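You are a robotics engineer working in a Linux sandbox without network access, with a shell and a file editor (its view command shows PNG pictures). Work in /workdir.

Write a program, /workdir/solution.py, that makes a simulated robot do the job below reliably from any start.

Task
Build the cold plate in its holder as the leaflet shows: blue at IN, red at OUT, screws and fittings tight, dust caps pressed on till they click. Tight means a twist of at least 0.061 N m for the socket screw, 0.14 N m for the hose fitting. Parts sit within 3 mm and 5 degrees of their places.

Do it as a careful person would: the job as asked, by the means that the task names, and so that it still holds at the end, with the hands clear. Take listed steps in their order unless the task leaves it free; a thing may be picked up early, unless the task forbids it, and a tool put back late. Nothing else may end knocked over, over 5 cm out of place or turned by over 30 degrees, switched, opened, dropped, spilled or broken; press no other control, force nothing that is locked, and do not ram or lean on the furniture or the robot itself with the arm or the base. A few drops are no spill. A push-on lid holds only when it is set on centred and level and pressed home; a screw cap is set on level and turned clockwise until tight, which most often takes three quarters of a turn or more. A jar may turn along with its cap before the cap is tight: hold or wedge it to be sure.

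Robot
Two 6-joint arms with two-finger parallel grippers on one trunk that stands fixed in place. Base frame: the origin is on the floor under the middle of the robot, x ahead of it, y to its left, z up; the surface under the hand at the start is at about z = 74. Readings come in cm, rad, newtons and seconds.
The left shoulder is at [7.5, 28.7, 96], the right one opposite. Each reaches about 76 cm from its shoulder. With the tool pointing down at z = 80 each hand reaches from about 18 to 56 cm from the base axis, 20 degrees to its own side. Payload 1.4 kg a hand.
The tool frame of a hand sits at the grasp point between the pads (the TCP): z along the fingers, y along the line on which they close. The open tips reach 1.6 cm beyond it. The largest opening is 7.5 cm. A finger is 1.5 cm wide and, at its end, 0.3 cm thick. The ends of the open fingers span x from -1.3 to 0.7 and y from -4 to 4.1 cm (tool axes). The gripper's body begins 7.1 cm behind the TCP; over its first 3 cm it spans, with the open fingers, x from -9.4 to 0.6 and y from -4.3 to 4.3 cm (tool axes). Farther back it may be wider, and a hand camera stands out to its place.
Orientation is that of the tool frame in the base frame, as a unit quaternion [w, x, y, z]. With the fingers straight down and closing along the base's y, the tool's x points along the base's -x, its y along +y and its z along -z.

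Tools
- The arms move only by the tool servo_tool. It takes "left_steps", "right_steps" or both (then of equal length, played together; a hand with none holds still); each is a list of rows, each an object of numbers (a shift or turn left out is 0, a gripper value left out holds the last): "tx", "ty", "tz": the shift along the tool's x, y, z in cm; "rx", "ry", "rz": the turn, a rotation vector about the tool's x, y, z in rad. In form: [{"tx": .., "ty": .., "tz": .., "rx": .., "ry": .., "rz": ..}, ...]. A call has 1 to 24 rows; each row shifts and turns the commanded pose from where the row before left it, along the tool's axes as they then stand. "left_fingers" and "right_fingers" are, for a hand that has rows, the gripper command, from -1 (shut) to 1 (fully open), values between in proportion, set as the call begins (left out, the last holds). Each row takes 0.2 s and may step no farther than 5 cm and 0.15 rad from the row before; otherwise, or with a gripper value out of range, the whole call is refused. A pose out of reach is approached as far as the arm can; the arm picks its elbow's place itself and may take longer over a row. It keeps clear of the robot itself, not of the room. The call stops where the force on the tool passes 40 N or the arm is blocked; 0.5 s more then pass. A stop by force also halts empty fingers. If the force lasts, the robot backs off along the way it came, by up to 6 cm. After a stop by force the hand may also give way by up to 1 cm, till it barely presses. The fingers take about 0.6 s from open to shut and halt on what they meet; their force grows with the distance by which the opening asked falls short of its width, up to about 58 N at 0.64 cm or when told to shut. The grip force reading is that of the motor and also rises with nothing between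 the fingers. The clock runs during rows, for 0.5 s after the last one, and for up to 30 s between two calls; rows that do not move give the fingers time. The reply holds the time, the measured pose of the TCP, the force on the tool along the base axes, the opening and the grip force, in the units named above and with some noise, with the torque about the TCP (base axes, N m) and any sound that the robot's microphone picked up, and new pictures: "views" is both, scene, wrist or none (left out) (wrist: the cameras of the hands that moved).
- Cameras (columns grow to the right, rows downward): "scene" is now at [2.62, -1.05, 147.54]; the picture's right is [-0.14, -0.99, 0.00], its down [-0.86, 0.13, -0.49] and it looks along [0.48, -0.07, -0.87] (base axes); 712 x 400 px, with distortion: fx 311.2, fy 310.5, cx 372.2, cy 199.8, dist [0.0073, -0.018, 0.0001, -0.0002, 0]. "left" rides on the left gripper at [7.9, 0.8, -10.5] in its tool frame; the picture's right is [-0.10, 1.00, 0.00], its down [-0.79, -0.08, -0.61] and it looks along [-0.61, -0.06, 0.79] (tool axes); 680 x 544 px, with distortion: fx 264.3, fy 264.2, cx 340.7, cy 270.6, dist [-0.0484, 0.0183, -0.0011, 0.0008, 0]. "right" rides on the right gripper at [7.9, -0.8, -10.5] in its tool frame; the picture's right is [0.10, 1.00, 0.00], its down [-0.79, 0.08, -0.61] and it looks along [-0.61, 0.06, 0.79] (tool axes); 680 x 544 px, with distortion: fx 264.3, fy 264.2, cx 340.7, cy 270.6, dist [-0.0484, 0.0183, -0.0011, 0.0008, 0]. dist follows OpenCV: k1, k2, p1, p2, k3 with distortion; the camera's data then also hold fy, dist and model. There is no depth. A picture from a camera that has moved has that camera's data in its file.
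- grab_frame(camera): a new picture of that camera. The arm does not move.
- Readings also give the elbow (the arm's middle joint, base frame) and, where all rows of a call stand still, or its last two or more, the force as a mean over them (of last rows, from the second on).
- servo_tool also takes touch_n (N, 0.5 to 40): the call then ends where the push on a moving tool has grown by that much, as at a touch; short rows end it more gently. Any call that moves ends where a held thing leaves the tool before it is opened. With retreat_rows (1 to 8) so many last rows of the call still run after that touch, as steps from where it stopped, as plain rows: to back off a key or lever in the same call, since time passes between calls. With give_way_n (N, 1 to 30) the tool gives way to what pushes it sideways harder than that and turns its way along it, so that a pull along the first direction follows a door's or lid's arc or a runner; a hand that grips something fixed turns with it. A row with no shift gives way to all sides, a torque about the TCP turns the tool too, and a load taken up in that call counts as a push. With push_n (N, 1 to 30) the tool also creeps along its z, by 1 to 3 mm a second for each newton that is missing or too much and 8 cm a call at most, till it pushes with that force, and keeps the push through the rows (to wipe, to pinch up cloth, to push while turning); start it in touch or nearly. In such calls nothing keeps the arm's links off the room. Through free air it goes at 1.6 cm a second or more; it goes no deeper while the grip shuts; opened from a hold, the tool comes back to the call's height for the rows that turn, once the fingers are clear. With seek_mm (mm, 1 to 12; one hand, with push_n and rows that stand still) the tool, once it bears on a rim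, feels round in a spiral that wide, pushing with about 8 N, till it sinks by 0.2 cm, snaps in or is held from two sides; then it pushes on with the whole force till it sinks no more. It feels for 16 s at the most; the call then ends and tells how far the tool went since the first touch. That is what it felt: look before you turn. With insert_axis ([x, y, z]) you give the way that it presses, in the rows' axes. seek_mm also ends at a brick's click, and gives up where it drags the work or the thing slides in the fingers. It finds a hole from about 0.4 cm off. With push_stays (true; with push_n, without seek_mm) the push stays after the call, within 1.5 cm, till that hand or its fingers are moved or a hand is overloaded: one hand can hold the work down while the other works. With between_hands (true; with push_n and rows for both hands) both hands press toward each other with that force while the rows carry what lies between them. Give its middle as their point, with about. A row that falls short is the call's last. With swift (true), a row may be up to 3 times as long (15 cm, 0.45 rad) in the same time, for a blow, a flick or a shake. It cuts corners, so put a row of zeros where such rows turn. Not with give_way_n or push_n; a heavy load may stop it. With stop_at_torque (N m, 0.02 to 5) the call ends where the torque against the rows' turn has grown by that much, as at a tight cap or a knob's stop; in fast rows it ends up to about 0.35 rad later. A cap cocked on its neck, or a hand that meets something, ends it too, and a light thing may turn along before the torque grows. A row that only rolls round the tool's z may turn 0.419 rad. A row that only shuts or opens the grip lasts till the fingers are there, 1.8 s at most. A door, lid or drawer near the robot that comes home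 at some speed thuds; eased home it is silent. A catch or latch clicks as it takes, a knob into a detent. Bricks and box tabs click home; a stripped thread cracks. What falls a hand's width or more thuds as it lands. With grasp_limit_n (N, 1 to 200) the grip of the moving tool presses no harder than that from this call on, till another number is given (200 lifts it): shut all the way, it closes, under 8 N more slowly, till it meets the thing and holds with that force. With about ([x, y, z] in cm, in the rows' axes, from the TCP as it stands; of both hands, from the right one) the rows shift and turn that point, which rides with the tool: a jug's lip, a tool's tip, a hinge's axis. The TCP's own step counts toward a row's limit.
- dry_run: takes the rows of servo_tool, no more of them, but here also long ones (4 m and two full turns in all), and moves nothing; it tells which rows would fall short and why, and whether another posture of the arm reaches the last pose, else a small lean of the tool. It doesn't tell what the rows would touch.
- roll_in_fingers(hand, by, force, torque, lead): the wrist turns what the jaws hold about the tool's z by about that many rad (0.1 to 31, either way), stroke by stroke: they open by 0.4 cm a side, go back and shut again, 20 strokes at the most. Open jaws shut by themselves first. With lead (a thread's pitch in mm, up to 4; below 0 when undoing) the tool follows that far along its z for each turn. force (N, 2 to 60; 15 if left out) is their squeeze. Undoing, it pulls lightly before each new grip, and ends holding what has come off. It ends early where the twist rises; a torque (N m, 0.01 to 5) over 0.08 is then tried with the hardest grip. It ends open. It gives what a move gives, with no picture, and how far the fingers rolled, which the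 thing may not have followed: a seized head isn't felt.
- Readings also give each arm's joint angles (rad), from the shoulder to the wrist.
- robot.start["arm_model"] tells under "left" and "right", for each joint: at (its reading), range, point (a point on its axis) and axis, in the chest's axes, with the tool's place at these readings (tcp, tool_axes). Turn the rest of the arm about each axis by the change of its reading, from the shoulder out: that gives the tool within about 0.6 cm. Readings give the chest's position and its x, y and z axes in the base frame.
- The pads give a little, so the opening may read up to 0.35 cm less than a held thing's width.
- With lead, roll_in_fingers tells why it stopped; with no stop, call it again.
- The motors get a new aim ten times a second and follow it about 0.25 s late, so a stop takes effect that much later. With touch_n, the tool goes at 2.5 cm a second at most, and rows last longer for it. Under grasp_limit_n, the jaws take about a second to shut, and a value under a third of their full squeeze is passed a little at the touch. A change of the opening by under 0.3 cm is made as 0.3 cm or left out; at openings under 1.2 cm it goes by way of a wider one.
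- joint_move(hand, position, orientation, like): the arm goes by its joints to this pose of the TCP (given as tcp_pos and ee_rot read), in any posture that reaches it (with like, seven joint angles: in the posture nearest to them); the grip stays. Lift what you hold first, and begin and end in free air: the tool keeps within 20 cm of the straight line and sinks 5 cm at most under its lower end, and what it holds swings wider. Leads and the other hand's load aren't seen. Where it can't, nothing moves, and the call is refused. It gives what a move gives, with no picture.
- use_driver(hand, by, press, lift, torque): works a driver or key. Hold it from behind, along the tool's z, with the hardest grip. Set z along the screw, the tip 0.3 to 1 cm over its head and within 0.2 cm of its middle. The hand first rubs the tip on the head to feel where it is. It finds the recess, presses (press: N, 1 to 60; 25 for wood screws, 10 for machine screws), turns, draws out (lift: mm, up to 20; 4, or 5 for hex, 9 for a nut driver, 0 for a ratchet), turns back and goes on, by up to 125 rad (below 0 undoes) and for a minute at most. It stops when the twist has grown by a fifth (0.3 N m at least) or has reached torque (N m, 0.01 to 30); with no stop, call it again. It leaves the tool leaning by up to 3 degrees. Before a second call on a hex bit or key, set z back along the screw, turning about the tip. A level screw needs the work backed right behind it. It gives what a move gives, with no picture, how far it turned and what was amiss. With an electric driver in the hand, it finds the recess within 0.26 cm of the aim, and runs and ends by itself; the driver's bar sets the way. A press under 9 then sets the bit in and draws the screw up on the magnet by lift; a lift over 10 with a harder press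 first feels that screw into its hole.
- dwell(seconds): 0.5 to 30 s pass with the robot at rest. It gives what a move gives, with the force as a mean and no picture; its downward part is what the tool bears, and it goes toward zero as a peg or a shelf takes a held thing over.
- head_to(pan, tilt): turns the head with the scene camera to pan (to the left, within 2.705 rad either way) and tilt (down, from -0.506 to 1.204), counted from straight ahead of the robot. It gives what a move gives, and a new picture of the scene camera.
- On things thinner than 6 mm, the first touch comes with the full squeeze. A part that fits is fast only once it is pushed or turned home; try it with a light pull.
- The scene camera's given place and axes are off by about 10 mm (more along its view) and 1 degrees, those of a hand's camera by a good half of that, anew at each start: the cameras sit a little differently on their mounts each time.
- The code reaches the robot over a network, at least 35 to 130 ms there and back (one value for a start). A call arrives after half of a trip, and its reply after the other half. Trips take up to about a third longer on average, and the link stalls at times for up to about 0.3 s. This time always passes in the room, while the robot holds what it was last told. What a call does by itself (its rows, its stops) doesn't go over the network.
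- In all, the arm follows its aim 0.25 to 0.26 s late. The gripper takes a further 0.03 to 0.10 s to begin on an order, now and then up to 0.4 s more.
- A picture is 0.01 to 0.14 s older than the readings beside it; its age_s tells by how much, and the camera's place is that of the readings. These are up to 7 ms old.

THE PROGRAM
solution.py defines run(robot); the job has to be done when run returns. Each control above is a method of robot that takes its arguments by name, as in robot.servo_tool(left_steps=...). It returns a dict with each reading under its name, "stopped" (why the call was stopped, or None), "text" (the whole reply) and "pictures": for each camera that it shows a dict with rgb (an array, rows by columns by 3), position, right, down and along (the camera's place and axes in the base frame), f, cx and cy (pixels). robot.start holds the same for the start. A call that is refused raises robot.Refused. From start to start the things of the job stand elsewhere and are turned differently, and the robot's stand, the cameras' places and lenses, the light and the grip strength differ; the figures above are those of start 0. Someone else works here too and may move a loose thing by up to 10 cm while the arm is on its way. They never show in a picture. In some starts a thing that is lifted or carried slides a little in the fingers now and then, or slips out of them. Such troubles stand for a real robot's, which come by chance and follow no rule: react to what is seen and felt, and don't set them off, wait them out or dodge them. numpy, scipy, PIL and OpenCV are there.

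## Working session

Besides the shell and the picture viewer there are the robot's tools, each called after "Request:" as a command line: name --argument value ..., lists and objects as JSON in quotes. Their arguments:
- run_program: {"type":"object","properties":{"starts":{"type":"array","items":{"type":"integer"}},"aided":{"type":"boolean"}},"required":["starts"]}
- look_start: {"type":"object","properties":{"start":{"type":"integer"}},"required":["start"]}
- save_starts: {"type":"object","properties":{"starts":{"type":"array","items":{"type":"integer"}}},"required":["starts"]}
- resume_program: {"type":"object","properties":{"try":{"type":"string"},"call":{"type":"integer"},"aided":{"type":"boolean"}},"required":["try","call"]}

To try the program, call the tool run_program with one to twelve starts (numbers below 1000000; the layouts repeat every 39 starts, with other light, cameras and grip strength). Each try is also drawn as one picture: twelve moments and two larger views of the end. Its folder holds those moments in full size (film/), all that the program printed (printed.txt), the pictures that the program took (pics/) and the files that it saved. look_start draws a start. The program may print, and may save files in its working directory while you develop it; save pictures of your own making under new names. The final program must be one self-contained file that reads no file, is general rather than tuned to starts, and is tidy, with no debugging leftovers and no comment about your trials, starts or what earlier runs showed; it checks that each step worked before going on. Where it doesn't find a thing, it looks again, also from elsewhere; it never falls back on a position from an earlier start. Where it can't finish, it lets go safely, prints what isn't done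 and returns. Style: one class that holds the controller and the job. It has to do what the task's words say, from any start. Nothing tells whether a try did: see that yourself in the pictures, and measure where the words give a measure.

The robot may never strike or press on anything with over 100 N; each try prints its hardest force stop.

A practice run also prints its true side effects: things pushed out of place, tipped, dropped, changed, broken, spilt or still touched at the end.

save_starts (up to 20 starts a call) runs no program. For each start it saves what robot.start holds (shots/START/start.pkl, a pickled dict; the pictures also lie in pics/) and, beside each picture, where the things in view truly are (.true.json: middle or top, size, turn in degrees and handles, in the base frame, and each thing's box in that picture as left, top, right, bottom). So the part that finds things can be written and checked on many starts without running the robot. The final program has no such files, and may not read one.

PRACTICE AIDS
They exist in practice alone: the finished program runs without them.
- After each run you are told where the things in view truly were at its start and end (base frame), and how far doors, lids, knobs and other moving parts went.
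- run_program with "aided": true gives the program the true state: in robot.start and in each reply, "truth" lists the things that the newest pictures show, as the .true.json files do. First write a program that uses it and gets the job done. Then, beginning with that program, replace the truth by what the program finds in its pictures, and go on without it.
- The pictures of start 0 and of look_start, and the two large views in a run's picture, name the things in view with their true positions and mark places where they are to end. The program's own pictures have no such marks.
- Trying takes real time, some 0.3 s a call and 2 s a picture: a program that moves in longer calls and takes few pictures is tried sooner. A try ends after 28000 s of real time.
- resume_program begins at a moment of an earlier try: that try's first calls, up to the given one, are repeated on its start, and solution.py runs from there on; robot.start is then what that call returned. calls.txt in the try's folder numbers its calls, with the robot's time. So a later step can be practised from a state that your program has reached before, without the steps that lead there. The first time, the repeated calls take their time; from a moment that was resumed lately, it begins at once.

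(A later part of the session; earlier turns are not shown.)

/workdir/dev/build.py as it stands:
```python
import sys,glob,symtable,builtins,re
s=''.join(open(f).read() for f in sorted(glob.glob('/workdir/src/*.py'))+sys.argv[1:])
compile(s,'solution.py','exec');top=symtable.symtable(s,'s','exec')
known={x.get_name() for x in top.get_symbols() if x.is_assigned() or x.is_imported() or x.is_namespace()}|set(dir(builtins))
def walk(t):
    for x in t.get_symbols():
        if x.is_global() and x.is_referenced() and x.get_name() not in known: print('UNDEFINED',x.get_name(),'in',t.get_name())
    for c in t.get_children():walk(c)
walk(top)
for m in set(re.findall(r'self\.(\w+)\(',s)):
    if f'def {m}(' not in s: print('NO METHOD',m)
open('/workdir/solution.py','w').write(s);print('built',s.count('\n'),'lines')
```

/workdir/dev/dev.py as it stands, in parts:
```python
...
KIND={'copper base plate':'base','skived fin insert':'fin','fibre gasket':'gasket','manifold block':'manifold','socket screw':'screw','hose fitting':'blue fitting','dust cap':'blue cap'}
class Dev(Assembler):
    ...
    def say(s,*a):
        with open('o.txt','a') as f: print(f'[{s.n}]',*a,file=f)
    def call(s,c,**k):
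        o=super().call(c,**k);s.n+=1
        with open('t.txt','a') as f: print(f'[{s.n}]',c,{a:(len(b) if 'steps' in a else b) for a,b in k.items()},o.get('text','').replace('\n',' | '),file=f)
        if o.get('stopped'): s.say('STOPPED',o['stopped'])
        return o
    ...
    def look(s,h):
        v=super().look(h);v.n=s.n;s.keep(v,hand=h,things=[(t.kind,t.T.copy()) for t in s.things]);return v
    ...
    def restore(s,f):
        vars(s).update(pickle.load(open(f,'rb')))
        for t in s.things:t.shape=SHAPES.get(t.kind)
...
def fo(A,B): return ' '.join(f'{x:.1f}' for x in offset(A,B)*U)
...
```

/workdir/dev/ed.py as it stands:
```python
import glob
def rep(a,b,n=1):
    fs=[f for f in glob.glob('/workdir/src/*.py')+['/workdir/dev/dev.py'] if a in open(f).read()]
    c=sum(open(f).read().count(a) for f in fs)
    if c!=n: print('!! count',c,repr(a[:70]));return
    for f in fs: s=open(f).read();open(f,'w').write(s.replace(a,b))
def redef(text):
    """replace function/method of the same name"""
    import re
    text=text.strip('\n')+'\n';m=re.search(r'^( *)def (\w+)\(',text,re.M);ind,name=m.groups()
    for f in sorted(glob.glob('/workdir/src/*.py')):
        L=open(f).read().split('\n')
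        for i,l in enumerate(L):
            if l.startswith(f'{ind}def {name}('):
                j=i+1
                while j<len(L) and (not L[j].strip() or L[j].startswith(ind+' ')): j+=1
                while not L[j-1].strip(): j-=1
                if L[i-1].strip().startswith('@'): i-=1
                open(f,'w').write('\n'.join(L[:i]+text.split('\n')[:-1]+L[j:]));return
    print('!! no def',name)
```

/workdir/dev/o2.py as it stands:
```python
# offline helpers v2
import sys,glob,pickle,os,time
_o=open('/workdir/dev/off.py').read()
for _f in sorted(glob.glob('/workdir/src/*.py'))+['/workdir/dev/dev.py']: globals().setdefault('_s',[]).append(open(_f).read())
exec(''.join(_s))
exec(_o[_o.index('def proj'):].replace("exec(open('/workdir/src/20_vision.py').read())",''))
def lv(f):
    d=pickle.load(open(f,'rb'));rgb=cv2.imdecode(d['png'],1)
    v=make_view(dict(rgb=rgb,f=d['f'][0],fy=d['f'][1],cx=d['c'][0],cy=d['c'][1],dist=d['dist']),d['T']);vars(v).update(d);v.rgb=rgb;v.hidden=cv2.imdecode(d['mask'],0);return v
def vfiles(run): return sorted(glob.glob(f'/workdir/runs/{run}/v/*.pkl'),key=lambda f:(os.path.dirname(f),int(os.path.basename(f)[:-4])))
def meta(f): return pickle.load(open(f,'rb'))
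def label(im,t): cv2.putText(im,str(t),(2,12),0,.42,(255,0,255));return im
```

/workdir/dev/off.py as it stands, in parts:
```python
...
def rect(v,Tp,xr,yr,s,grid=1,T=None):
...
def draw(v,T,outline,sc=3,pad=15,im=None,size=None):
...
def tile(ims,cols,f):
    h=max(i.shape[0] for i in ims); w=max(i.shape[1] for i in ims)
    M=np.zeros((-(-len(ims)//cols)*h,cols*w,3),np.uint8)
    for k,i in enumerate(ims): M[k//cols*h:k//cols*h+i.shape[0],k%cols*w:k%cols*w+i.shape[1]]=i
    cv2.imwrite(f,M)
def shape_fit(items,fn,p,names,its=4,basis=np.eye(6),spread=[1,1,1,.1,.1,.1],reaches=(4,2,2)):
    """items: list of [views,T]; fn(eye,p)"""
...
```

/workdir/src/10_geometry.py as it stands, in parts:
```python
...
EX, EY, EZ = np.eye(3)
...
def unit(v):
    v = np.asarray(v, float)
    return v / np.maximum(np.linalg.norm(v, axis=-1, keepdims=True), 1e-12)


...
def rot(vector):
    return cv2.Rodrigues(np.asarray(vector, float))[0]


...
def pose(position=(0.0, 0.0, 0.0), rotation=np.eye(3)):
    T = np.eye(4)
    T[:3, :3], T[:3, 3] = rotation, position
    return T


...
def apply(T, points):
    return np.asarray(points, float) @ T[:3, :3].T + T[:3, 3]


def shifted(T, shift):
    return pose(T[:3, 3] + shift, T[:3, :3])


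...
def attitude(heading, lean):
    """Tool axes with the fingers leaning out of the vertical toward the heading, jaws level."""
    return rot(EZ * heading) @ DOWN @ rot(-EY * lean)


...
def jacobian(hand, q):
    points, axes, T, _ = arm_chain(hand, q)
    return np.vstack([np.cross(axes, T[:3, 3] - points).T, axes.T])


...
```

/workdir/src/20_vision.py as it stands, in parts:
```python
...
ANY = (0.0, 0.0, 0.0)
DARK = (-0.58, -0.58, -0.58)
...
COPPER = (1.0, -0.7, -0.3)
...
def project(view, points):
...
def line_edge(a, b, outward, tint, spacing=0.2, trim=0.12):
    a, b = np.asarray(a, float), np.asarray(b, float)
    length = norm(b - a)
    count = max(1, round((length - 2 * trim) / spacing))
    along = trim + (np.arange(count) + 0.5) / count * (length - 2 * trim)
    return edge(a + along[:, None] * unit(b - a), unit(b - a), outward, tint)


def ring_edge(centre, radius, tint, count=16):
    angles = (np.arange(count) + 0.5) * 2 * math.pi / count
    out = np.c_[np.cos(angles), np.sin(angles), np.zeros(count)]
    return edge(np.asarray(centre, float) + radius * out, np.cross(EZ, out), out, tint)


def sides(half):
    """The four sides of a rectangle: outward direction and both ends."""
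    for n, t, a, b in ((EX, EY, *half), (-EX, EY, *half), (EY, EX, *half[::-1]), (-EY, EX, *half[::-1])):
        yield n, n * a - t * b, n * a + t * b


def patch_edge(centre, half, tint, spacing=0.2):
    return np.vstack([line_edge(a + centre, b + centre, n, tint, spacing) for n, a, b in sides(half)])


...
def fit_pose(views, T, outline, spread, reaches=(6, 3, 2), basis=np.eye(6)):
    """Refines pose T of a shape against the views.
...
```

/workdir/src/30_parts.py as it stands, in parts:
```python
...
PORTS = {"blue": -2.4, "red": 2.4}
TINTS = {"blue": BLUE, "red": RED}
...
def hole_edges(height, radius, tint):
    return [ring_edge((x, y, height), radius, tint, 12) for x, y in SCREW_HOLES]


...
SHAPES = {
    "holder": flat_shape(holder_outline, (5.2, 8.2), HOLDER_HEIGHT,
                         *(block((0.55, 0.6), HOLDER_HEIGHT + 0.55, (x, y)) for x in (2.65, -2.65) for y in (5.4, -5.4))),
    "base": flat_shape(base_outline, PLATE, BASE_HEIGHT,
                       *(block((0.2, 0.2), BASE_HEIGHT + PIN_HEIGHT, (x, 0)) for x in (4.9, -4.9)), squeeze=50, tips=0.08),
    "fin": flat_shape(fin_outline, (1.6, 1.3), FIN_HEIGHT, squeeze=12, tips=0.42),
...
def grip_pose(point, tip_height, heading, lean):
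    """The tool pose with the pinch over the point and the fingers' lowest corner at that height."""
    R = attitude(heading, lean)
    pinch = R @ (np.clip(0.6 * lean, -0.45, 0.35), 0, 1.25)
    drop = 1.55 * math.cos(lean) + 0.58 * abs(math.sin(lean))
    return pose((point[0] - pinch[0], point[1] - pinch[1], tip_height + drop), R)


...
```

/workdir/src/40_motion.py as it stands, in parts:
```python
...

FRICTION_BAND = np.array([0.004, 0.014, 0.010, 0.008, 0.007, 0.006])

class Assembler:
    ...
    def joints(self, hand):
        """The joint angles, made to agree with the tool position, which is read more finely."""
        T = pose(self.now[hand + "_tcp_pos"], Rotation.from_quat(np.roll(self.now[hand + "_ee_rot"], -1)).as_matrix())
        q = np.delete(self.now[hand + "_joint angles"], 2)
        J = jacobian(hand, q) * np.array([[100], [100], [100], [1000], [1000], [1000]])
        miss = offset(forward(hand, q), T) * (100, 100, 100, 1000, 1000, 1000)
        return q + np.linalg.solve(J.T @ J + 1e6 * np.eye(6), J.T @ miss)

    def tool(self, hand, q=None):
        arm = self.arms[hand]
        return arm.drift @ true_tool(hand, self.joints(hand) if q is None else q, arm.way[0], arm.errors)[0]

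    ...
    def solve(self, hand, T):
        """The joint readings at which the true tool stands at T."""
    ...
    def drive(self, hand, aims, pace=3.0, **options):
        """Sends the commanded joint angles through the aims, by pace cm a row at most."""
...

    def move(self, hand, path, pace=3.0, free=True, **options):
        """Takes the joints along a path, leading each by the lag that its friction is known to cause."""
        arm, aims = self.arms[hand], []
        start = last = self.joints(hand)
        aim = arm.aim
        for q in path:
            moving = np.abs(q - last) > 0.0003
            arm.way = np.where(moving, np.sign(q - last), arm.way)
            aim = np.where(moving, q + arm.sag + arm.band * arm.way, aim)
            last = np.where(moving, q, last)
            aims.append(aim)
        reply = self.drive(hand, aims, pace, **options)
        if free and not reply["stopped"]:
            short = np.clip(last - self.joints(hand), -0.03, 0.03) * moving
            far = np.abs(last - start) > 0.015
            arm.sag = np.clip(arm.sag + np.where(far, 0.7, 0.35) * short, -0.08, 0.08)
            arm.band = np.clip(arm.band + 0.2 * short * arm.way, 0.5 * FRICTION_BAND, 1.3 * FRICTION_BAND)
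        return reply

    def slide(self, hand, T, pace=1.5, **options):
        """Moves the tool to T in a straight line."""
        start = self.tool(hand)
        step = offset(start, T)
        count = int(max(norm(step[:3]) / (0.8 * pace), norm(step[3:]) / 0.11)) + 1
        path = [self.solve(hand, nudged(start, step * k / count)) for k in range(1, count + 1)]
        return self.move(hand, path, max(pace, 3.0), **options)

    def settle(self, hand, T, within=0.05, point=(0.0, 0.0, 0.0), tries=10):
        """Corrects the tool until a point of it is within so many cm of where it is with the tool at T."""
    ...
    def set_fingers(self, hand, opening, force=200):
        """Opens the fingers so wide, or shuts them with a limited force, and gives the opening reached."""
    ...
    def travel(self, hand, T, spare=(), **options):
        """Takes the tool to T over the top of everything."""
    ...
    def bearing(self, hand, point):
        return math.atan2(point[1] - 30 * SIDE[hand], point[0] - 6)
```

Request:
run_program --starts '[8]' --aided true

```text
start 8: the program ran to its end; ended at 197 s after 164 calls; force stops 0; side effects: none; picture: runs/016_start8/film.png
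truly, at the start (base frame, cm): copper base plate middle [50.7, 30.4, 74.9], turned -98.0 degrees; skived fin insert middle [40.9, 43.5, 74.6], turned -27.0 degrees; skived fin insert middle [47.0, 16.9, 74.6], turned 69.0 degrees; fibre gasket middle [41.5, 26.0, 75.8], turned -90.0 degrees; manifold block middle [52.4, 47.2, 74.8], turned -88.0 degrees; socket screw middle [48.3, -8.0, 75.7], turned 18.0 degrees; socket screw middle [40.3, 12.6, 74.3], turned -170.0 degrees; socket screw middle [40.5, -11.5, 75.7], turned -90.0 degrees; socket screw middle [45.2, -22.8, 74.3], turned -157.0 degrees; hose fitting middle [41.4, 5.9, 75.1], turned -20.0 degrees; dust cap middle [61.5, 4.9, 74.7], turned -122.0 degrees; hose fitting middle [55.7, -13.1, 75.1], turned 156.0 degrees; dust cap middle [54.0, -7.3, 74.7], turned 116.0 degrees; hex driver middle [50.1, -24.1, 80.9], turned -90.0 degrees; cold plate leaflet middle [72.3, 30.8, 87.3], turned -86.0 degrees
truly, at the end (base frame, cm): copper base plate middle [53.5, 8.0, 75.7], turned 90.0 degrees; skived fin insert middle [53.6, 10.1, 76.1], turned -90.0 degrees; skived fin insert middle [53.6, 5.8, 76.0], turned 90.0 degrees; fibre gasket middle [41.5, 26.0, 75.8], turned -90.0 degrees; manifold block middle [52.4, 47.2, 74.8], turned -88.0 degrees; socket screw middle [48.3, -8.0, 75.7], turned 18.0 degrees; socket screw middle [40.3, 12.6, 74.3], turned -170.0 degrees; socket screw middle [45.2, -22.8, 74.3], turned -157.0 degrees; hose fitting middle [41.4, 5.9, 75.1], turned -20.0 degrees; dust cap middle [61.5, 4.9, 74.7], turned -122.0 degrees; hose fitting middle [55.7, -13.1, 75.1], turned 156.0 degrees; dust cap middle [54.0, -7.3, 74.7], turned 116.0 degrees; cold plate leaflet middle [72.3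, 30.8, 87.3], turned -86.0 degrees; hex driver middle [50.1, -24.1, 80.9], turned -90.0 degrees
```

```bash
cd /workdir && d=$(ls -d runs/*|tail -1); tail -n +2 $d/o.txt
```

```text
[37] CHECKPOINT cal
[39] match base 0.96 n212 d -2.0 2.2 0.9 0.1 -0.3 0.2
[39] plan base left hd82 lean31 m7.76 goal(53.50,8.00,74.80|y90.0 t0.0@0)
[42] match base 0.95 n236 d 0.3 -0.6 0.7 0.1 0.2 -0.2
[45] match base 0.91 n236 d -0.4 0.1 -0.7 0.0 0.0 0.0
[51] settle False 5 calls 0.1 -0.3 -0.3 -0.1 0.0 0.2
[54] take True w5.59
[57] anchor 1.6 1.0 0.9 -0.1 -0.2 -0.0
[57] match base 0.86 n199 d -0.0 -1.2 -0.3 -0.2 0.2 -0.3
[68] settle False 10 calls 0.7 -0.2 0.8 0.1 0.0 0.0
[69] anchor 1.9 2.2 -0.1 0.0 -0.1 0.2
[69] match base 0.92 n199 d 0.0 0.0 -0.0 0.1 -0.1 0.0
[80] settle False 10 calls -0.4 -0.3 -0.6 -0.0 -0.2 -0.1
[85] lower 0.09 5 calls
[86] anchor 1.0 0.9 -0.9 -0.0 -0.1 0.0
[86] match base 0.86 n199 d 0.0 0.2 0.1 0.1 -0.0 0.1
[86] held 0.4 -0.1 0.2 0.5 -0.2 0.1
[91] anchor 0.2 0.6 -0.5 -0.0 -0.1 0.0
[91] match base 0.96 n242 d -0.2 -0.1 0.8 0.2 -0.1 0.1
[91] [('copper base plate', [53.5, 8.0, 75.7], 90.0, 0)]
[91] match base 0.94 n242 d 0.1 -0.2 0.1 -0.0 -0.0 -0.0
[91] CHECKPOINT base
[93] match fin 0.74 n127 d -2.2 1.6 0.9 -0.1 -0.1 -1.1
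[93] plan fin left hd62 lean17 m8.21 goal(53.51,10.08,75.29|y-90.0 t0.0@162)
[96] match fin 0.84 n115 d 0.5 1.8 0.2 -0.5 0.0 0.5
[99] match fin 0.81 n115 d -0.8 -0.8 -0.2 -0.1 0.2 0.1
[103] settle True 3 calls -0.2 0.2 0.1 0.1 -0.1 0.2
[106] take True w3.15
[108] anchor 0.5 0.3 0.5 0.0 -0.0 0.0
[108] match fin 0.84 n71 d 0.2 0.0 0.4 0.5 0.0 -0.2
[113] settle True 4 calls -0.1 0.1 -0.5 0.0 -0.1 -0.3
[114] anchor 0.7 -0.7 0.8 -0.0 -0.0 -0.0
[114] match fin 0.97 n71 d -0.7 0.0 0.4 -0.1 0.2 -0.2
[118] settle True 3 calls 0.0 0.5 -0.1 0.1 0.1 -0.3
[119] lower 0.07 1 calls
[120] anchor 0.7 -0.7 1.6 -0.2 -0.0 -0.1
[120] match fin 0.82 n69 d 1.5 -0.1 3.1 -0.3 -10.5 -0.4
[120] held 1.7 0.1 4.6 -0.4 -10.7 -0.4
[125] anchor 0.6 0.8 -0.2 0.0 -0.1 0.2
[125] match fin 0.81 n127 d 1.5 -0.2 -0.3 -0.0 -2.7 0.2
[125] [('skived fin insert', [53.6, 10.1, 76.1], -90.0, 2), ('skived fin insert', [47.0, 16.9, 74.6], 69.0, 0)]
[125] CHECKPOINT fin
[127] match fin 0.85 n115 d -1.9 0.1 1.1 -0.1 -0.3 -0.4
[127] plan fin left hd-21 lean24 m8.12 goal(53.51,5.88,75.29|y90.0 t0.0@162)
[130] match fin 0.92 n115 d 0.7 0.1 -0.8 -0.2 -0.3 0.3
[133] match fin 0.83 n115 d 0.1 0.6 -1.3 0.1 0.1 -0.1
[136] settle True 2 calls 0.3 -0.3 -0.4 0.3 -0.1 -0.2
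[139] take True w3.19
[141] anchor 0.1 0.2 0.1 -0.1 0.1 -0.1
[141] match fin 0.95 n69 d 0.1 0.1 0.9 0.3 1.3 0.2
[144] settle True 2 calls 0.1 0.0 -0.1 -0.1 -0.1 0.1
[145] anchor 0.1 0.1 -0.8 -0.0 0.1 -0.0
[145] match fin 0.91 n69 d -1.0 0.0 0.6 -0.2 -0.0 -0.1
[151] settle True 5 calls 0.2 -0.2 -0.7 0.0 -0.0 -0.2
[156] lower 0.08 5 calls
[157] anchor -0.3 -0.7 -0.5 0.0 0.2 -0.2
[157] match fin 0.80 n68 d -1.0 0.3 0.3 0.2 1.3 0.2
[157] held -1.3 0.1 1.4 0.5 1.2 0.2
[162] anchor 0.4 0.2 -0.7 0.0 -0.1 0.1
[162] match fin 0.83 n127 d 2.0 -1.7 -2.0 -0.4 -2.0 -0.5
[162] [('skived fin insert', [53.6, 10.1, 76.1], -90.0, 2), ('skived fin insert', [53.6, 5.8, 76.0], 90.0, 1)]
[162] CHECKPOINT fin
[164] match gasket 0.94 n338 d -2.4 0.7 0.3 0.2 -0.3 0.2
[164] plan None
[164] Traceback (most recent call last):
  File "solution.py", line 1063, in run
    try: main(s)
         ~~~~^^^
  File "solution.py", line 1087, in main
    p=s.plan(t,goals,[x for x in s.things if x.fitted]+[s.holder]);h=p.hand
                                                                     ^^^^^^
AttributeError: 'NoneType' object has no attribute 'hand'
```

```bash
cd /workdir
cat > /tmp/a.py <<'E'
exec(open('dev/o2.py').read())
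ims=[]
for n,i in((96,0),(99,0),(114,0),(120,0),(133,1),(145,1),(157,1),(162,1)):
    v=lv(f'runs/016_start8/v/{n}.pkl');T=[T for k,T in v.things if k=='fin'][i]
    f=fit_pose([v],T,fin_outline,[.3]*3+[.1]*3);ims.append(label(draw(v,f.T,fin_outline,pad=30,size=(380,340)),n))
tile(ims,4,'/tmp/a.png')
E
python /tmp/a.py
```

```text
(no output)
```

View /tmp/a.png

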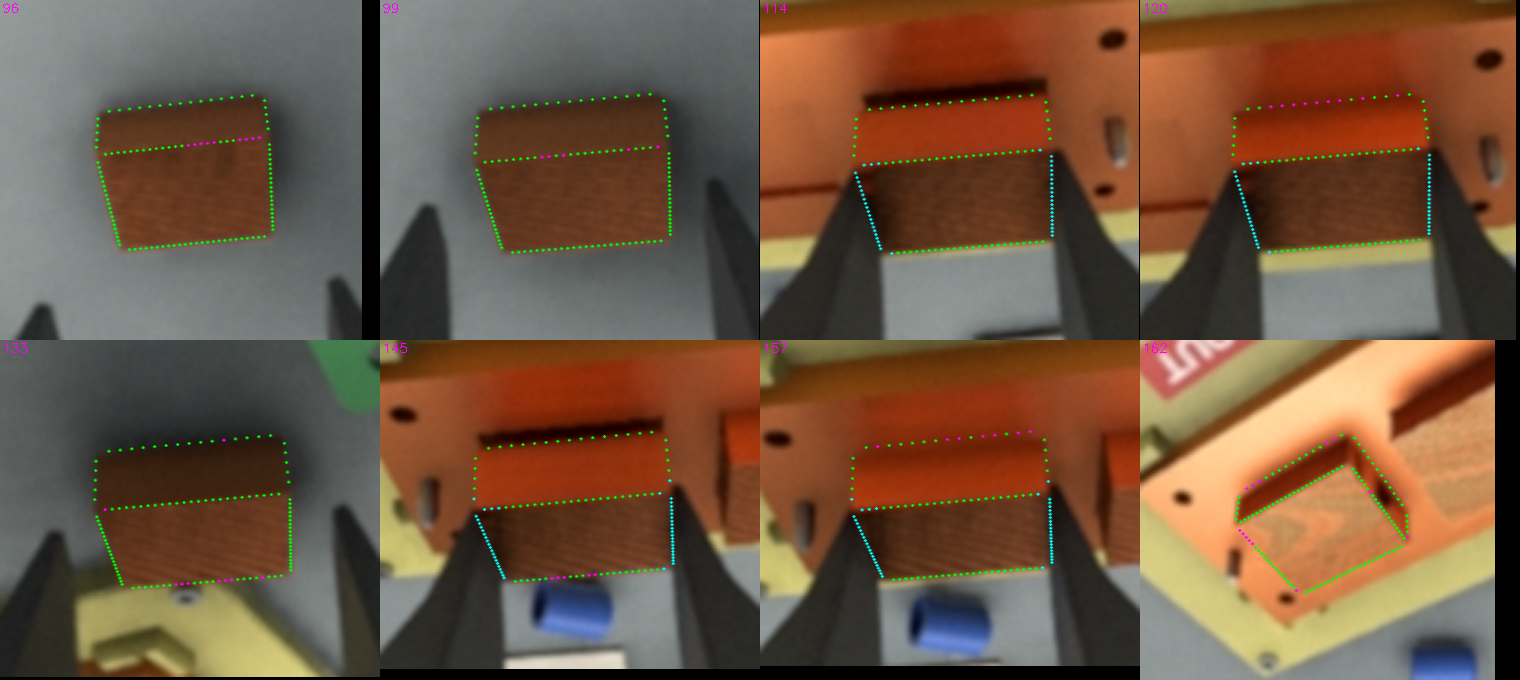

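```bash
cd /workdir && cat > /tmp/a.py <<'E'
exec(open('dev/o2.py').read())
G={}
for f in vfiles('014_start11'):
    m=meta(f)
    if 'kind' in m:G.setdefault((m['kind'],*m['TT'][:2,3]),[]).append(f)
def items(kind,ns,i=0):
    o=[[[lv(f)],meta(f)['TT']] for k,fs in G.items() if k[0]==kind for f in fs]
    for n in ns:
        v=lv(f'runs/016_start8/v/{n}.pkl');o.append([[v],[T for k,T in v.things if k==kind][i if n<126 else -1]])
    for it in o: it[1]=fit_pose(it[0],it[1],SHAPES[kind].outline,[.3]*3+[.01,.01,.1],(8,4,2)).T
    return o
def fb(eye,p):
    e=[patch_edge(.75*EZ,p[:2],ANY)]+hole_edges(.75+p[2],p[3],DARK)
    for x,(n,a,b) in itertools.product((p[4],-p[4]),sides(p[5:7])):
        c=np.array([x,0,.75])
        if unit(eye-c)@n<-.4: e+=[line_edge(a+c,b+c,n,DARK,.21),line_edge(a+c-p[7]*EZ-p[8]*n,b+c-p[7]*EZ-p[8]*n,-n,DARK,.21)]
    for n,a,b in sides(p[:2]):
        if unit(eye-a)@n>.3:e.append(line_edge(a+p[9]*EZ,b+p[9]*EZ,n,COPPER))
    return np.vstack(e)
shape_fit(items('base',(39,42,45,91)),fb,[5.6,2.8,0,.21,2.1,1.65,1.35,.27,0,0],'hx hy hz hr px a b depth slope bottom')
def ff(eye,p):
    e=[patch_edge(p[2]*EZ,p[:2],ANY,.125)]
    for n,a,b in sides((1.6,1.3)):
        if (eye-a)@n>0:e.append(line_edge(a,b,n,COPPER))
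    return np.vstack(e)
shape_fit(items('fin',(93,96,99,127,130,133)),ff,[1.6,1.3,1.25],'a b h',spread=[1,1,1,.002,.002,.1])
def fm_(eye,p):
    top=1.6;e=hole_edges(top,p[0],DARK)+[ring_edge((x,0,top),p[1],DARK,12) for x in(4.9,-4.9)]
    e+=[line_edge(a+top*EZ,b+top*EZ,n,ANY if (eye-a)@n>0 else DARK) for n,a,b in sides(p[2:4])]
    for c,x in PORTS.items(): x=np.sign(x)*p[7];e+=[ring_edge((x,0,top+p[8]),p[4],TINTS[c],24),ring_edge((x,0,top),p[5],DARK),ring_edge((x,0,top+p[8]),p[6],np.negative(TINTS[c]),24)]
    return np.vstack(e)
shape_fit(items('manifold',()),fm_,[.26,.21,5.6,2.8,1.55,.65,1.2,2.4,0],'hr pr hx hy ro port ri px rz')
ims=[]
for n in(42,45,91,125,162):
    v=lv(f'runs/016_start8/v/{n}.pkl');T=dict(v.things)['base'];uv=project(v,apply(T,[[x,y,z] for x in(5.6,-5.6) for y in(2.8,-2.8) for z in(0,2)]));a=uv.min(0).astype(int).clip(0);b=uv.max(0).astype(int)
    im=v.rgb[a[1]:b[1],a[0]:b[0],::-1];k=min(750/im.shape[1],480/im.shape[0]);ims.append(cv2.resize(im,None,fx=k,fy=k,interpolation=cv2.INTER_CUBIC))
tile(ims[1:],2,'/tmp/a.png')
E
python /tmp/a.py
```

```text
hx=5.625 hy=2.818 hz=0.008 hr=0.200 px=2.091 a=1.600 b=1.334 depth=0.200 slope=0.084 bottom=0.006 score [0.9  0.93] res 0.135
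a=1.696 b=1.385 h=1.326 score [0.69 0.84] res 0.138
hr=0.243 pr=0.182 hx=5.600 hy=2.800 ro=1.527 port=0.639 ri=1.102 px=2.402 rz=0.029 score [0.88 0.91] res 0.118
```

View /tmp/a.png

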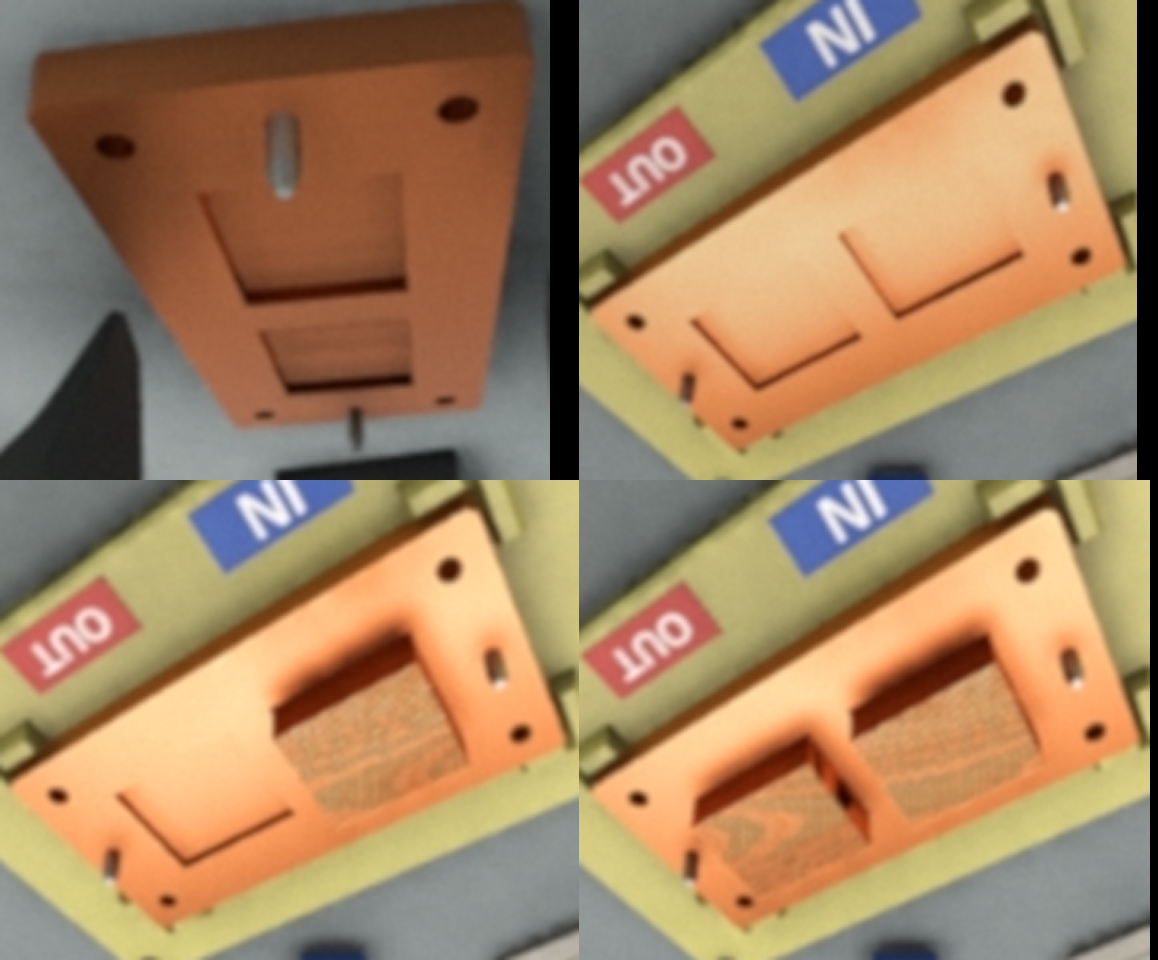

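```bash
cd /workdir && cat > dev/e6.py <<'E'
def tr(s,h,ks):
    s.call('grab_frame',camera=h);s.say([(KIND[x['name']],x['centre'],x['yaw'],x['tilt'],x['foot_top_z']) for x in s.now['truth'] if KIND.get(x['name']) in ks])
def main(s):
    s.restore('/workdir/runs/016_start8/ck_fin.pkl');h='left';a=s.arms[h]
    tr(s,h,['fin','base'])
    for t in s.things:
        if t.kind!='fin':continue
        c=t.T[:3,3];T=grip_pose(c,76.68,s.bearing(h,c),.45)
        s.travel(h,shifted(T,EZ*1.5),left_fingers=-.9);s.slide(h,shifted(T,.2*EZ));s.settle(h,shifted(T,.2*EZ),.1)
        s.slide(h,shifted(T,-1.0*EZ),.4,free=False);s.say(fo(T,s.tool(h)),s.now['left_wrist_force'])
        for r in(.25,.4):
            circle=[r*rot(EZ*x)[:,0] for x in np.arange(0,6.3,.52)]+[0]
            s.move(h,[s.solve(h,shifted(T,p-1.0*EZ)) for p in circle],free=False);s.say(fo(T,s.tool(h)),s.now['left_wrist_force']);tr(s,h,['fin'])
        s.slide(h,shifted(T,3*EZ));tr(s,h,['fin'])
    c=np.array([47.,15,74]);T=grip_pose(c,74,s.bearing(h,c),.3);s.travel(h,shifted(T,EZ*3));s.slide(h,T);out=[]
    q0=s.solve(h,T);J=jacobian(h,q0)
    for F in(2,4,6,8,10,14,18,22,26,18,10,4):
        dq=J[:3].T@(-F*EZ/100)/[80,80,80,40,10,10];s.drive(h,[q0+dq]*2);q=s.joints(h)
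        tau=jacobian(h,q).T@np.r_[np.array(s.now['left_wrist_force'])/100,s.now['left_ft_torque']]
        s.say(F,fo(T,s.tool(h)),s.now['left_wrist_force'],'lag',((a.aim-q)*1e3).round(),'tau',tau)
    s.slide(h,shifted(T,EZ));s.slide(h,T)
    o=s.drive(h,[a.aim]*3,push_n=15,insert_axis=(-T[2,:3]).tolist());s.say(fo(T,s.tool(h)),o['text'][-300:],s.now['left_wrist_force'])
    s.drive(h,[a.aim]*3);s.say(fo(T,s.tool(h)),s.now['left_wrist_force'])
    s.slide(h,shifted(T,3*EZ));s.say(fo(T,s.tool(h)),s.now['left_wrist_force'])
E
python dev/build.py dev/dev.py dev/e6.py; tail -3 runs/016_start8/calls.txt | cut -c1-150
```

```text
built 1100 lines
162 194.6 s grab_frame
163 196.5 s servo_tool
164 196.5 s grab_frame
```

Request:
resume_program --try "016_start8" --call 162 --aided true

```text
start 8: the program ran to its end; ended at 241 s after 42 calls; force stops 0; side effects: none; picture: runs/017_start8/film.png
truly, at the start (base frame, cm): copper base plate middle [50.7, 30.4, 74.9], turned -98.0 degrees; skived fin insert middle [40.9, 43.5, 74.6], turned -27.0 degrees; skived fin insert middle [47.0, 16.9, 74.6], turned 69.0 degrees; fibre gasket middle [41.5, 26.0, 75.8], turned -90.0 degrees; manifold block middle [52.4, 47.2, 74.8], turned -88.0 degrees; socket screw middle [48.3, -8.0, 75.7], turned 18.0 degrees; socket screw middle [40.3, 12.6, 74.3], turned -170.0 degrees; socket screw middle [40.5, -11.5, 75.7], turned -90.0 degrees; socket screw middle [45.2, -22.8, 74.3], turned -157.0 degrees; hose fitting middle [41.4, 5.9, 75.1], turned -20.0 degrees; dust cap middle [61.5, 4.9, 74.7], turned -122.0 degrees; hose fitting middle [55.7, -13.1, 75.1], turned 156.0 degrees; dust cap middle [54.0, -7.3, 74.7], turned 116.0 degrees; hex driver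 middle [50.1, -24.1, 80.9], turned -90.0 degrees; cold plate leaflet middle [72.3, 30.8, 87.3], turned -86.0 degrees
truly, at the end (base frame, cm): copper base plate middle [53.5, 8.0, 75.7], turned 90.0 degrees; skived fin insert middle [53.6, 10.1, 76.0], turned -90.0 degrees; skived fin insert middle [53.6, 5.8, 76.0], turned 90.0 degrees; fibre gasket middle [41.5, 26.0, 75.8], turned -90.0 degrees; socket screw middle [48.3, -8.0, 75.7], turned 18.0 degrees; socket screw middle [40.3, 12.6, 74.3], turned -170.0 degrees; socket screw middle [45.2, -22.8, 74.3], turned -157.0 degrees; hose fitting middle [41.4, 5.9, 75.1], turned -20.0 degrees; dust cap middle [61.5, 4.9, 74.7], turned -122.0 degrees; hose fitting middle [55.7, -13.1, 75.1], turned 156.0 degrees; dust cap middle [54.0, -7.3, 74.7], turned 116.0 degrees; cold plate leaflet middle [72.3, 30.8, 87.3], turned -86.0 degrees; hex driver middle [50.1, -24.1, 80.9], turned -90.0 degrees; fansink leaflet middle [75.6, -15.0, 87.3], turned 90.0 degrees
```

```bash
cd /workdir && d=$(ls -d runs/*|tail -1); cat $d/o.txt
```

```text
[163] [('base', [53.5, 8.0, 75.7], 90.0, 0, [74.8, 76.5]), ('fin', [53.6, 10.1, 76.1], -90.0, 2, [75.4, 76.8]), ('fin', [53.6, 5.8, 76.0], 90.0, 1, [75.3, 76.7])]
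[168] settle True 3 calls 0.0 -0.2 -1.6 -0.0 0.3 0.1
[169] 1.9 0.2 -1.6 -0.1 -0.3 -0.1 [-0.2, 0.0, 6.0]
[170] 3.5 -1.0 -0.1 -0.4 -0.8 -0.1 [3.4, -0.9, 2.9]
[171] [('fin', [53.6, 10.1, 76.0], -90.0, 2, [75.3, 76.7]), ('fin', [53.6, 5.8, 76.0], 90.0, 1, [75.3, 76.7])]
[172] 6.9 -2.5 -0.3 -0.5 -1.5 0.1 [3.8, -1.4, 2.3]
[173] [('fin', [53.6, 10.1, 76.0], -90.0, 2, [75.3, 76.7]), ('fin', [53.6, 5.8, 76.0], 90.0, 1, [75.3, 76.7])]
[175] [('fin', [53.6, 10.1, 76.0], -90.0, 2, [75.3, 76.7]), ('fin', [53.6, 5.8, 76.0], 90.0, 1, [75.3, 76.7])]
[178] settle True 1 calls 0.5 0.8 -0.1 -0.1 -0.1 -0.0
[179] 0.3 -0.2 -1.6 -0.1 -0.2 0.0 [-1.4, 1.1, 4.8]
[180] 3.1 -1.8 0.0 0.1 -0.5 -0.1 [4.0, -1.7, 2.5]
[181] [('fin', [53.6, 10.1, 76.0], -90.0, 2, [75.3, 76.7]), ('fin', [53.6, 5.8, 76.0], 90.0, 1, [75.3, 76.7])]
[182] 6.0 -3.7 -0.4 -0.3 -1.4 0.0 [0.0, 0.2, 1.3]
[183] [('fin', [53.6, 10.1, 76.0], -90.0, 2, [75.3, 76.7]), ('fin', [53.6, 5.8, 76.0], 90.0, 1, [75.3, 76.7])]
[185] [('fin', [53.6, 10.1, 76.0], -90.0, 2, [75.3, 76.7]), ('fin', [53.6, 5.8, 76.0], 90.0, 1, [75.3, 76.7])]
[188] 2 -1.1 -1.6 -0.5 0.1 0.2 -0.0 [1.5, -0.6, 2.3] lag [-5.  8.  8. -1. -3. -4.] tau [ 0.02 -1.16 -1.07 -0.36 -0.03  0.  ]
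[189] 4 -1.3 -1.5 -0.9 0.1 0.1 -0.0 [2.0, -0.3, 5.8] lag [-4. 19. 12.  4. -3. -3.] tau [-0.21 -2.77 -2.13 -0.67  0.12 -0.01]
[190] 6 -1.1 -1.3 -1.4 -0.0 0.1 -0.0 [1.6, -0.1, 6.6] lag [-3. 29. 17.  9. -2. -2.] tau [-0.24 -2.96 -2.09 -0.54  0.12 -0.  ]
[191] 8 -1.5 -1.5 -1.8 -0.0 0.2 -0.1 [0.5, -0.1, 8.7] lag [-4. 39. 22. 11. -2. -3.] tau [-0.03 -3.71 -2.27 -0.46  0.05 -0.02]
[192] 10 -1.8 -1.5 -2.3 -0.0 0.2 -0.1 [1.0, -1.0, 10.3] lag [-4. 48. 27. 15. -3. -3.] tau [ 0.25 -4.44 -2.87 -0.62 -0.1   0.03]
[193] 14 -2.3 -1.8 -3.1 0.0 0.3 -0.2 [-1.0, -0.4, 14.2] lag [-5. 67. 40. 19. -4. -2.] tau [ 0.33 -5.65 -2.98 -0.28 -0.09  0.01]
[194] 18 -2.6 -1.2 -4.0 -0.0 0.4 -0.1 [-1.3, -0.3, 18.2] lag [-4. 86. 51. 25. -4. -2.] tau [ 0.26 -7.27 -3.82 -0.39 -0.03  0.08]
[195] 22 -2.8 -1.2 -5.1 -0.0 0.5 -0.1 [-0.6, -0.1, 22.4] lag [ -4. 105.  62.  32.  -6.  -1.] tau [ 0.12 -9.1  -5.   -0.66  0.05  0.  ]
[196] 26 -5.2 -1.2 -7.0 -0.0 0.7 -0.0 [-0.7, 0.2, 26.2] lag [ -5. 126.  65.  42.  -7.  -3.] tau [  0.04 -10.53  -5.72  -0.69   0.04  -0.02]
[197] 18 -2.8 -1.8 -4.2 -0.1 0.3 -0.2 [-1.7, -0.7, 16.9] lag [-5. 88. 46. 31. -5. -1.] tau [ 0.57 -6.71 -3.45 -0.32 -0.13  0.02]
[198] 10 -1.7 -1.2 -2.3 -0.1 0.0 -0.0 [-1.2, 0.6, 10.3] lag [-4. 51. 22. 21. -3. -2.] tau [-0.06 -3.96 -1.88 -0.04  0.06 -0.02]
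[199] 4 -1.1 -0.6 -1.0 -0.0 -0.1 0.0 [0.1, 0.0, 4.2] lag [-2. 22.  5. 12. -2. -2.] tau [-0.03 -1.8  -1.08 -0.23  0.02  0.01]
[202] 1.8 -0.7 2.0 -0.3 -0.4 0.1 t_joint angles: [-0.789, -0.356, 0.0, 1.95, 1.166, 1.566, -0.103]
right_elbow: [0.9, -24.89, 120.78]
left joints allow a turn about the tool's z of: [2.094, -2.094]
chest position: [-0.02, 0.01, 96.0]
chest axes: [[1.0, 0.0, 0.0002], [0.0, 1.0, 0.0], [-0.0002, 0.0, 1.0]]
head pan, tilt: [0.052, 1.0] [-4.3, 1.3, 9.4]
[203] 1.8 -0.6 2.1 -0.3 -0.4 0.1 [-5.0, 1.2, 10.4]
[204] -0.5 1.3 15.8 -0.0 0.1 0.2 [0.3, -0.5, -1.5]
```

```bash
cd /workdir
python - <<'E'
exec(open('dev/ed.py').read())
rep('FRICTION_BAND = np','STIFFNESS = np.array([8000.0, 8000.0, 8000.0, 4000.0, 1000.0, 1000.0])\nFRICTION_BAND = np')
rep('''pace=3.0, free=True, **options):
        """Takes the joints along a path, leading each by the lag that its friction is known to cause."""''','''pace=3.0, push=None, **options):
        """Takes the joints along a path, leading each by the lag that its friction is known to cause.

        With push (N) the tool is in touch with something, and the soft joints are wound up to press down so hard.
        """''')
rep('''            moving = np.abs(q - last) > 0.0003
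            arm.way = np.where(moving, np.sign(q - last), arm.way)
''','''            moving = np.abs(q - last) > (0.0003 if push is None else 0)
            arm.way = np.where(moving, np.sign(q - last), arm.way)
''')
rep('            aims.append(aim)\n','            aims.append(aim - (push or 0) * jacobian(hand, q)[2] / STIFFNESS)\n')
rep('if free and not reply','if push is None and not reply')
E
cat > dev/e6.py <<'E'
def tr(s,h,ks):
    s.call('grab_frame',camera=h);s.say([(KIND[x['name']],x['centre'],x['yaw'],x['tilt'],x['foot_top_z']) for x in s.now['truth'] if KIND.get(x['name']) in ks])
def main(s):
    s.restore('/workdir/runs/016_start8/ck_fin.pkl');h='left';a=s.arms[h]
    for t in s.things:
        if t.kind!='fin':continue
        c=t.T[:3,3];T=grip_pose(c,76.68,s.bearing(h,c),.45)
        s.travel(h,shifted(T,EZ*1.5),left_fingers=-.9);s.slide(h,shifted(T,.2*EZ));s.settle(h,shifted(T,.2*EZ),.1)
        s.slide(h,shifted(T,-.1*EZ),.4,push=3);s.say(fo(T,s.tool(h)),s.now['left_wrist_force'])
        for r in(.3,.5):
            circle=[r*rot(EZ*x)[:,0] for x in np.arange(0,6.3,.52)]+[0]
            s.move(h,[s.solve(h,shifted(T,p-.1*EZ)) for p in circle],push=3);s.say(fo(T,s.tool(h)),s.now['left_wrist_force']);tr(s,h,['fin'])
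        s.slide(h,shifted(T,3*EZ))
    for t in s.things:
        if t.kind!='fin':continue
        c=t.T[:3,3]
        for hd,w in((-np.pi/2,2.6),(0,3.2)):
            T=grip_pose(c,75.72,hd,.5)
            s.travel(h,shifted(T,EZ*2.5));s.set_fingers(h,w+.6);s.settle(h,shifted(T,2.5*EZ),.1);s.slide(h,T,.5);s.settle(h,T,.06)
            s.say(s.set_fingers(h,w+.2));tr(s,h,['fin'])
            s.say(s.set_fingers(h,0,4),fo(T,s.tool(h)));s.set_fingers(h,w+.6);tr(s,h,['fin']);s.slide(h,shifted(T,3*EZ))
    for hd in(0,-np.pi/2):
        T=pose([53.5,8,76.],attitude(hd,.85))@pose((2.5,0,-6));s.travel(h,T,left_fingers=1.);s.look(h)
E
python dev/build.py dev/dev.py dev/e6.py
```

```text
built 1103 lines
```

Request:
resume_program --try "016_start8" --call 162 --aided true

```text
start 8: the program ran to its end; ended at 306 s after 97 calls; force stops 0; side effects: none; picture: runs/018_start8/film.png
truly, at the start (base frame, cm): copper base plate middle [50.7, 30.4, 74.9], turned -98.0 degrees; skived fin insert middle [40.9, 43.5, 74.6], turned -27.0 degrees; skived fin insert middle [47.0, 16.9, 74.6], turned 69.0 degrees; fibre gasket middle [41.5, 26.0, 75.8], turned -90.0 degrees; manifold block middle [52.4, 47.2, 74.8], turned -88.0 degrees; socket screw middle [48.3, -8.0, 75.7], turned 18.0 degrees; socket screw middle [40.3, 12.6, 74.3], turned -170.0 degrees; socket screw middle [40.5, -11.5, 75.7], turned -90.0 degrees; socket screw middle [45.2, -22.8, 74.3], turned -157.0 degrees; hose fitting middle [41.4, 5.9, 75.1], turned -20.0 degrees; dust cap middle [61.5, 4.9, 74.7], turned -122.0 degrees; hose fitting middle [55.7, -13.1, 75.1], turned 156.0 degrees; dust cap middle [54.0, -7.3, 74.7], turned 116.0 degrees; hex driver middle [50.1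, -24.1, 80.9], turned -90.0 degrees; cold plate leaflet middle [72.3, 30.8, 87.3], turned -86.0 degrees
truly, at the end (base frame, cm): copper base plate middle [53.5, 8.0, 75.7], turned 90.0 degrees; skived fin insert middle [53.5, 10.0, 76.1], turned -90.0 degrees; skived fin insert middle [53.5, 5.8, 76.0], turned 90.0 degrees; fibre gasket middle [41.5, 26.0, 75.8], turned -90.0 degrees; socket screw middle [48.3, -8.0, 75.7], turned 18.0 degrees; socket screw middle [40.3, 12.6, 74.3], turned -170.0 degrees; socket screw middle [45.2, -22.8, 74.3], turned -157.0 degrees; hose fitting middle [41.4, 5.9, 75.1], turned -20.0 degrees; dust cap middle [61.5, 4.9, 74.7], turned -122.0 degrees; hose fitting middle [55.7, -13.1, 75.1], turned 156.0 degrees; dust cap middle [54.0, -7.3, 74.7], turned 116.0 degrees; cold plate leaflet middle [72.3, 30.8, 87.3], turned -86.0 degrees; fansink leaflet middle [75.6, -15.0, 87.3], turned 90.0 degrees; hex driver middle [50.1, -24.1, 80.9], turned -90.0 degrees
```

```bash
cd /workdir && d=$(ls -d runs/*|tail -1); cat $d/o.txt
```

```text
[165] settle True 1 calls -0.1 0.3 -0.9 0.1 -0.2 0.0
[166] -1.3 0.5 -1.3 0.0 0.2 -0.3 [-5.8, 1.5, 4.8]
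[167] -0.2 1.7 0.1 -0.2 0.1 0.3 [1.6, -0.4, 3.4]
[168] [('fin', [53.6, 10.1, 76.1], -90.0, 2, [75.4, 76.8]), ('fin', [53.6, 5.8, 76.0], 90.0, 1, [75.3, 76.7])]
[169] -0.3 0.8 0.2 0.1 -0.3 0.2 [3.3, -1.1, 3.0]
[170] [('fin', [53.6, 10.1, 76.1], -90.0, 1, [75.4, 76.8]), ('fin', [53.6, 5.8, 76.0], 90.0, 1, [75.3, 76.7])]
[182] settle True 9 calls -0.3 -0.6 -0.7 0.0 -0.1 0.1
[183] -2.5 -0.2 -2.2 0.1 0.4 -0.2 [-6.0, 2.9, 4.7]
[184] -1.1 1.3 -0.7 0.0 0.4 -0.0 [4.4, -2.6, 2.2]
[185] [('fin', [53.6, 10.1, 76.1], -90.0, 1, [75.4, 76.8]), ('fin', [53.5, 5.8, 76.0], 90.0, 2, [75.3, 76.7])]
[186] -0.8 0.2 -0.7 0.2 0.2 0.0 [4.4, -1.0, 3.7]
[187] [('fin', [53.6, 10.1, 76.1], -90.0, 1, [75.4, 76.8]), ('fin', [53.5, 5.8, 76.0], 90.0, 2, [75.3, 76.7])]
[192] settle True 2 calls -0.3 -0.3 -0.1 0.1 0.0 0.1
[203] settle False 10 calls -0.5 0.6 -0.8 -0.1 0.2 -0.1
[204] 2.77
[205] [('fin', [53.6, 10.1, 76.1], -90.0, 1, [75.4, 76.8]), ('fin', [53.5, 5.8, 76.0], 90.0, 2, [75.3, 76.7])]
[207] 2.58 -1.2 0.9 -0.7 0.1 0.3 0.1
[209] [('fin', [53.5, 10.1, 76.1], -90.0, 1, [75.4, 76.8]), ('fin', [53.5, 5.8, 76.0], 90.0, 2, [75.3, 76.7])]
[213] settle True 1 calls 0.5 0.2 0.6 -0.1 -0.2 0.2
[215] settle True 1 calls -0.1 -0.6 -0.2 -0.2 0.1 -0.0
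[216] 3.38
[217] [('fin', [53.5, 10.1, 76.1], -90.0, 1, [75.4, 76.8]), ('fin', [53.5, 5.8, 76.0], 90.0, 2, [75.3, 76.7])]
[219] 3.19 0.1 -0.3 -0.5 -0.1 -0.1 0.0
[221] [('fin', [53.5, 10.0, 76.1], -90.0, 1, [75.4, 76.8]), ('fin', [53.5, 5.8, 76.0], 90.0, 2, [75.3, 76.7])]
[225] settle True 1 calls 0.4 0.6 -1.0 0.1 0.1 0.3
[226] settle True 0 calls -0.3 0.4 0.2 0.1 0.1 -0.2
[227] 2.77
[228] [('fin', [53.5, 10.0, 76.1], -90.0, 1, [75.4, 76.8]), ('fin', [53.5, 5.8, 76.0], 90.0, 2, [75.3, 76.7])]
[230] 2.58 -1.5 0.2 -1.8 -0.0 0.4 -0.2
[232] [('fin', [53.6, 10.0, 76.1], -90.0, 1, [75.4, 76.8]), ('fin', [53.5, 5.8, 76.0], 90.0, 1, [75.3, 76.7])]
[237] settle True 2 calls 0.4 0.5 0.4 -0.2 0.2 -0.1
[248] settle False 10 calls 0.6 -0.7 0.7 -0.2 -0.1 0.1
[249] 3.38
[250] [('fin', [53.5, 10.0, 76.1], -90.0, 1, [75.4, 76.8]), ('fin', [53.5, 5.8, 76.0], 90.0, 1, [75.3, 76.7])]
[252] 3.15 0.3 -0.1 0.5 -0.0 -0.0 0.1
[254] [('fin', [53.5, 10.0, 76.1], -90.0, 1, [75.4, 76.8]), ('fin', [53.5, 5.8, 76.0], 90.0, 1, [75.3, 76.7])]
```

```bash
cd /workdir && cat > /tmp/a.py <<'E'
exec(open('dev/o2.py').read())
ims=[]
for f in vfiles('018_start8')[-2:]:
    v=lv(f);T=dict(v.things)['base'];uv=project(v,apply(T,[[x,y,z] for x in(5,-5) for y in(2,-2) for z in(0,2)]));a=uv.min(0).astype(int).clip(0);b=uv.max(0).astype(int)
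    im=v.rgb[a[1]:b[1],a[0]:b[0],::-1];k=min(750/im.shape[1],480/im.shape[0]);ims.append(cv2.resize(im,None,fx=k,fy=k,interpolation=cv2.INTER_CUBIC))
for f in ('runs/016_start8/v/45.pkl','runs/016_start8/v/108.pkl'):
    v=lv(f);T=fit_pose([v],dict(v.things)['base'],base_outline,[.3]*3+[.01]*3).T
    ims.append(rect(v,T@pose((0,0,.75)),(-4.4,4.4),(-2,2),85,.5))
tile(ims,2,'/tmp/a.png')
E
python /tmp/a.py
```

```text
(no output)
```

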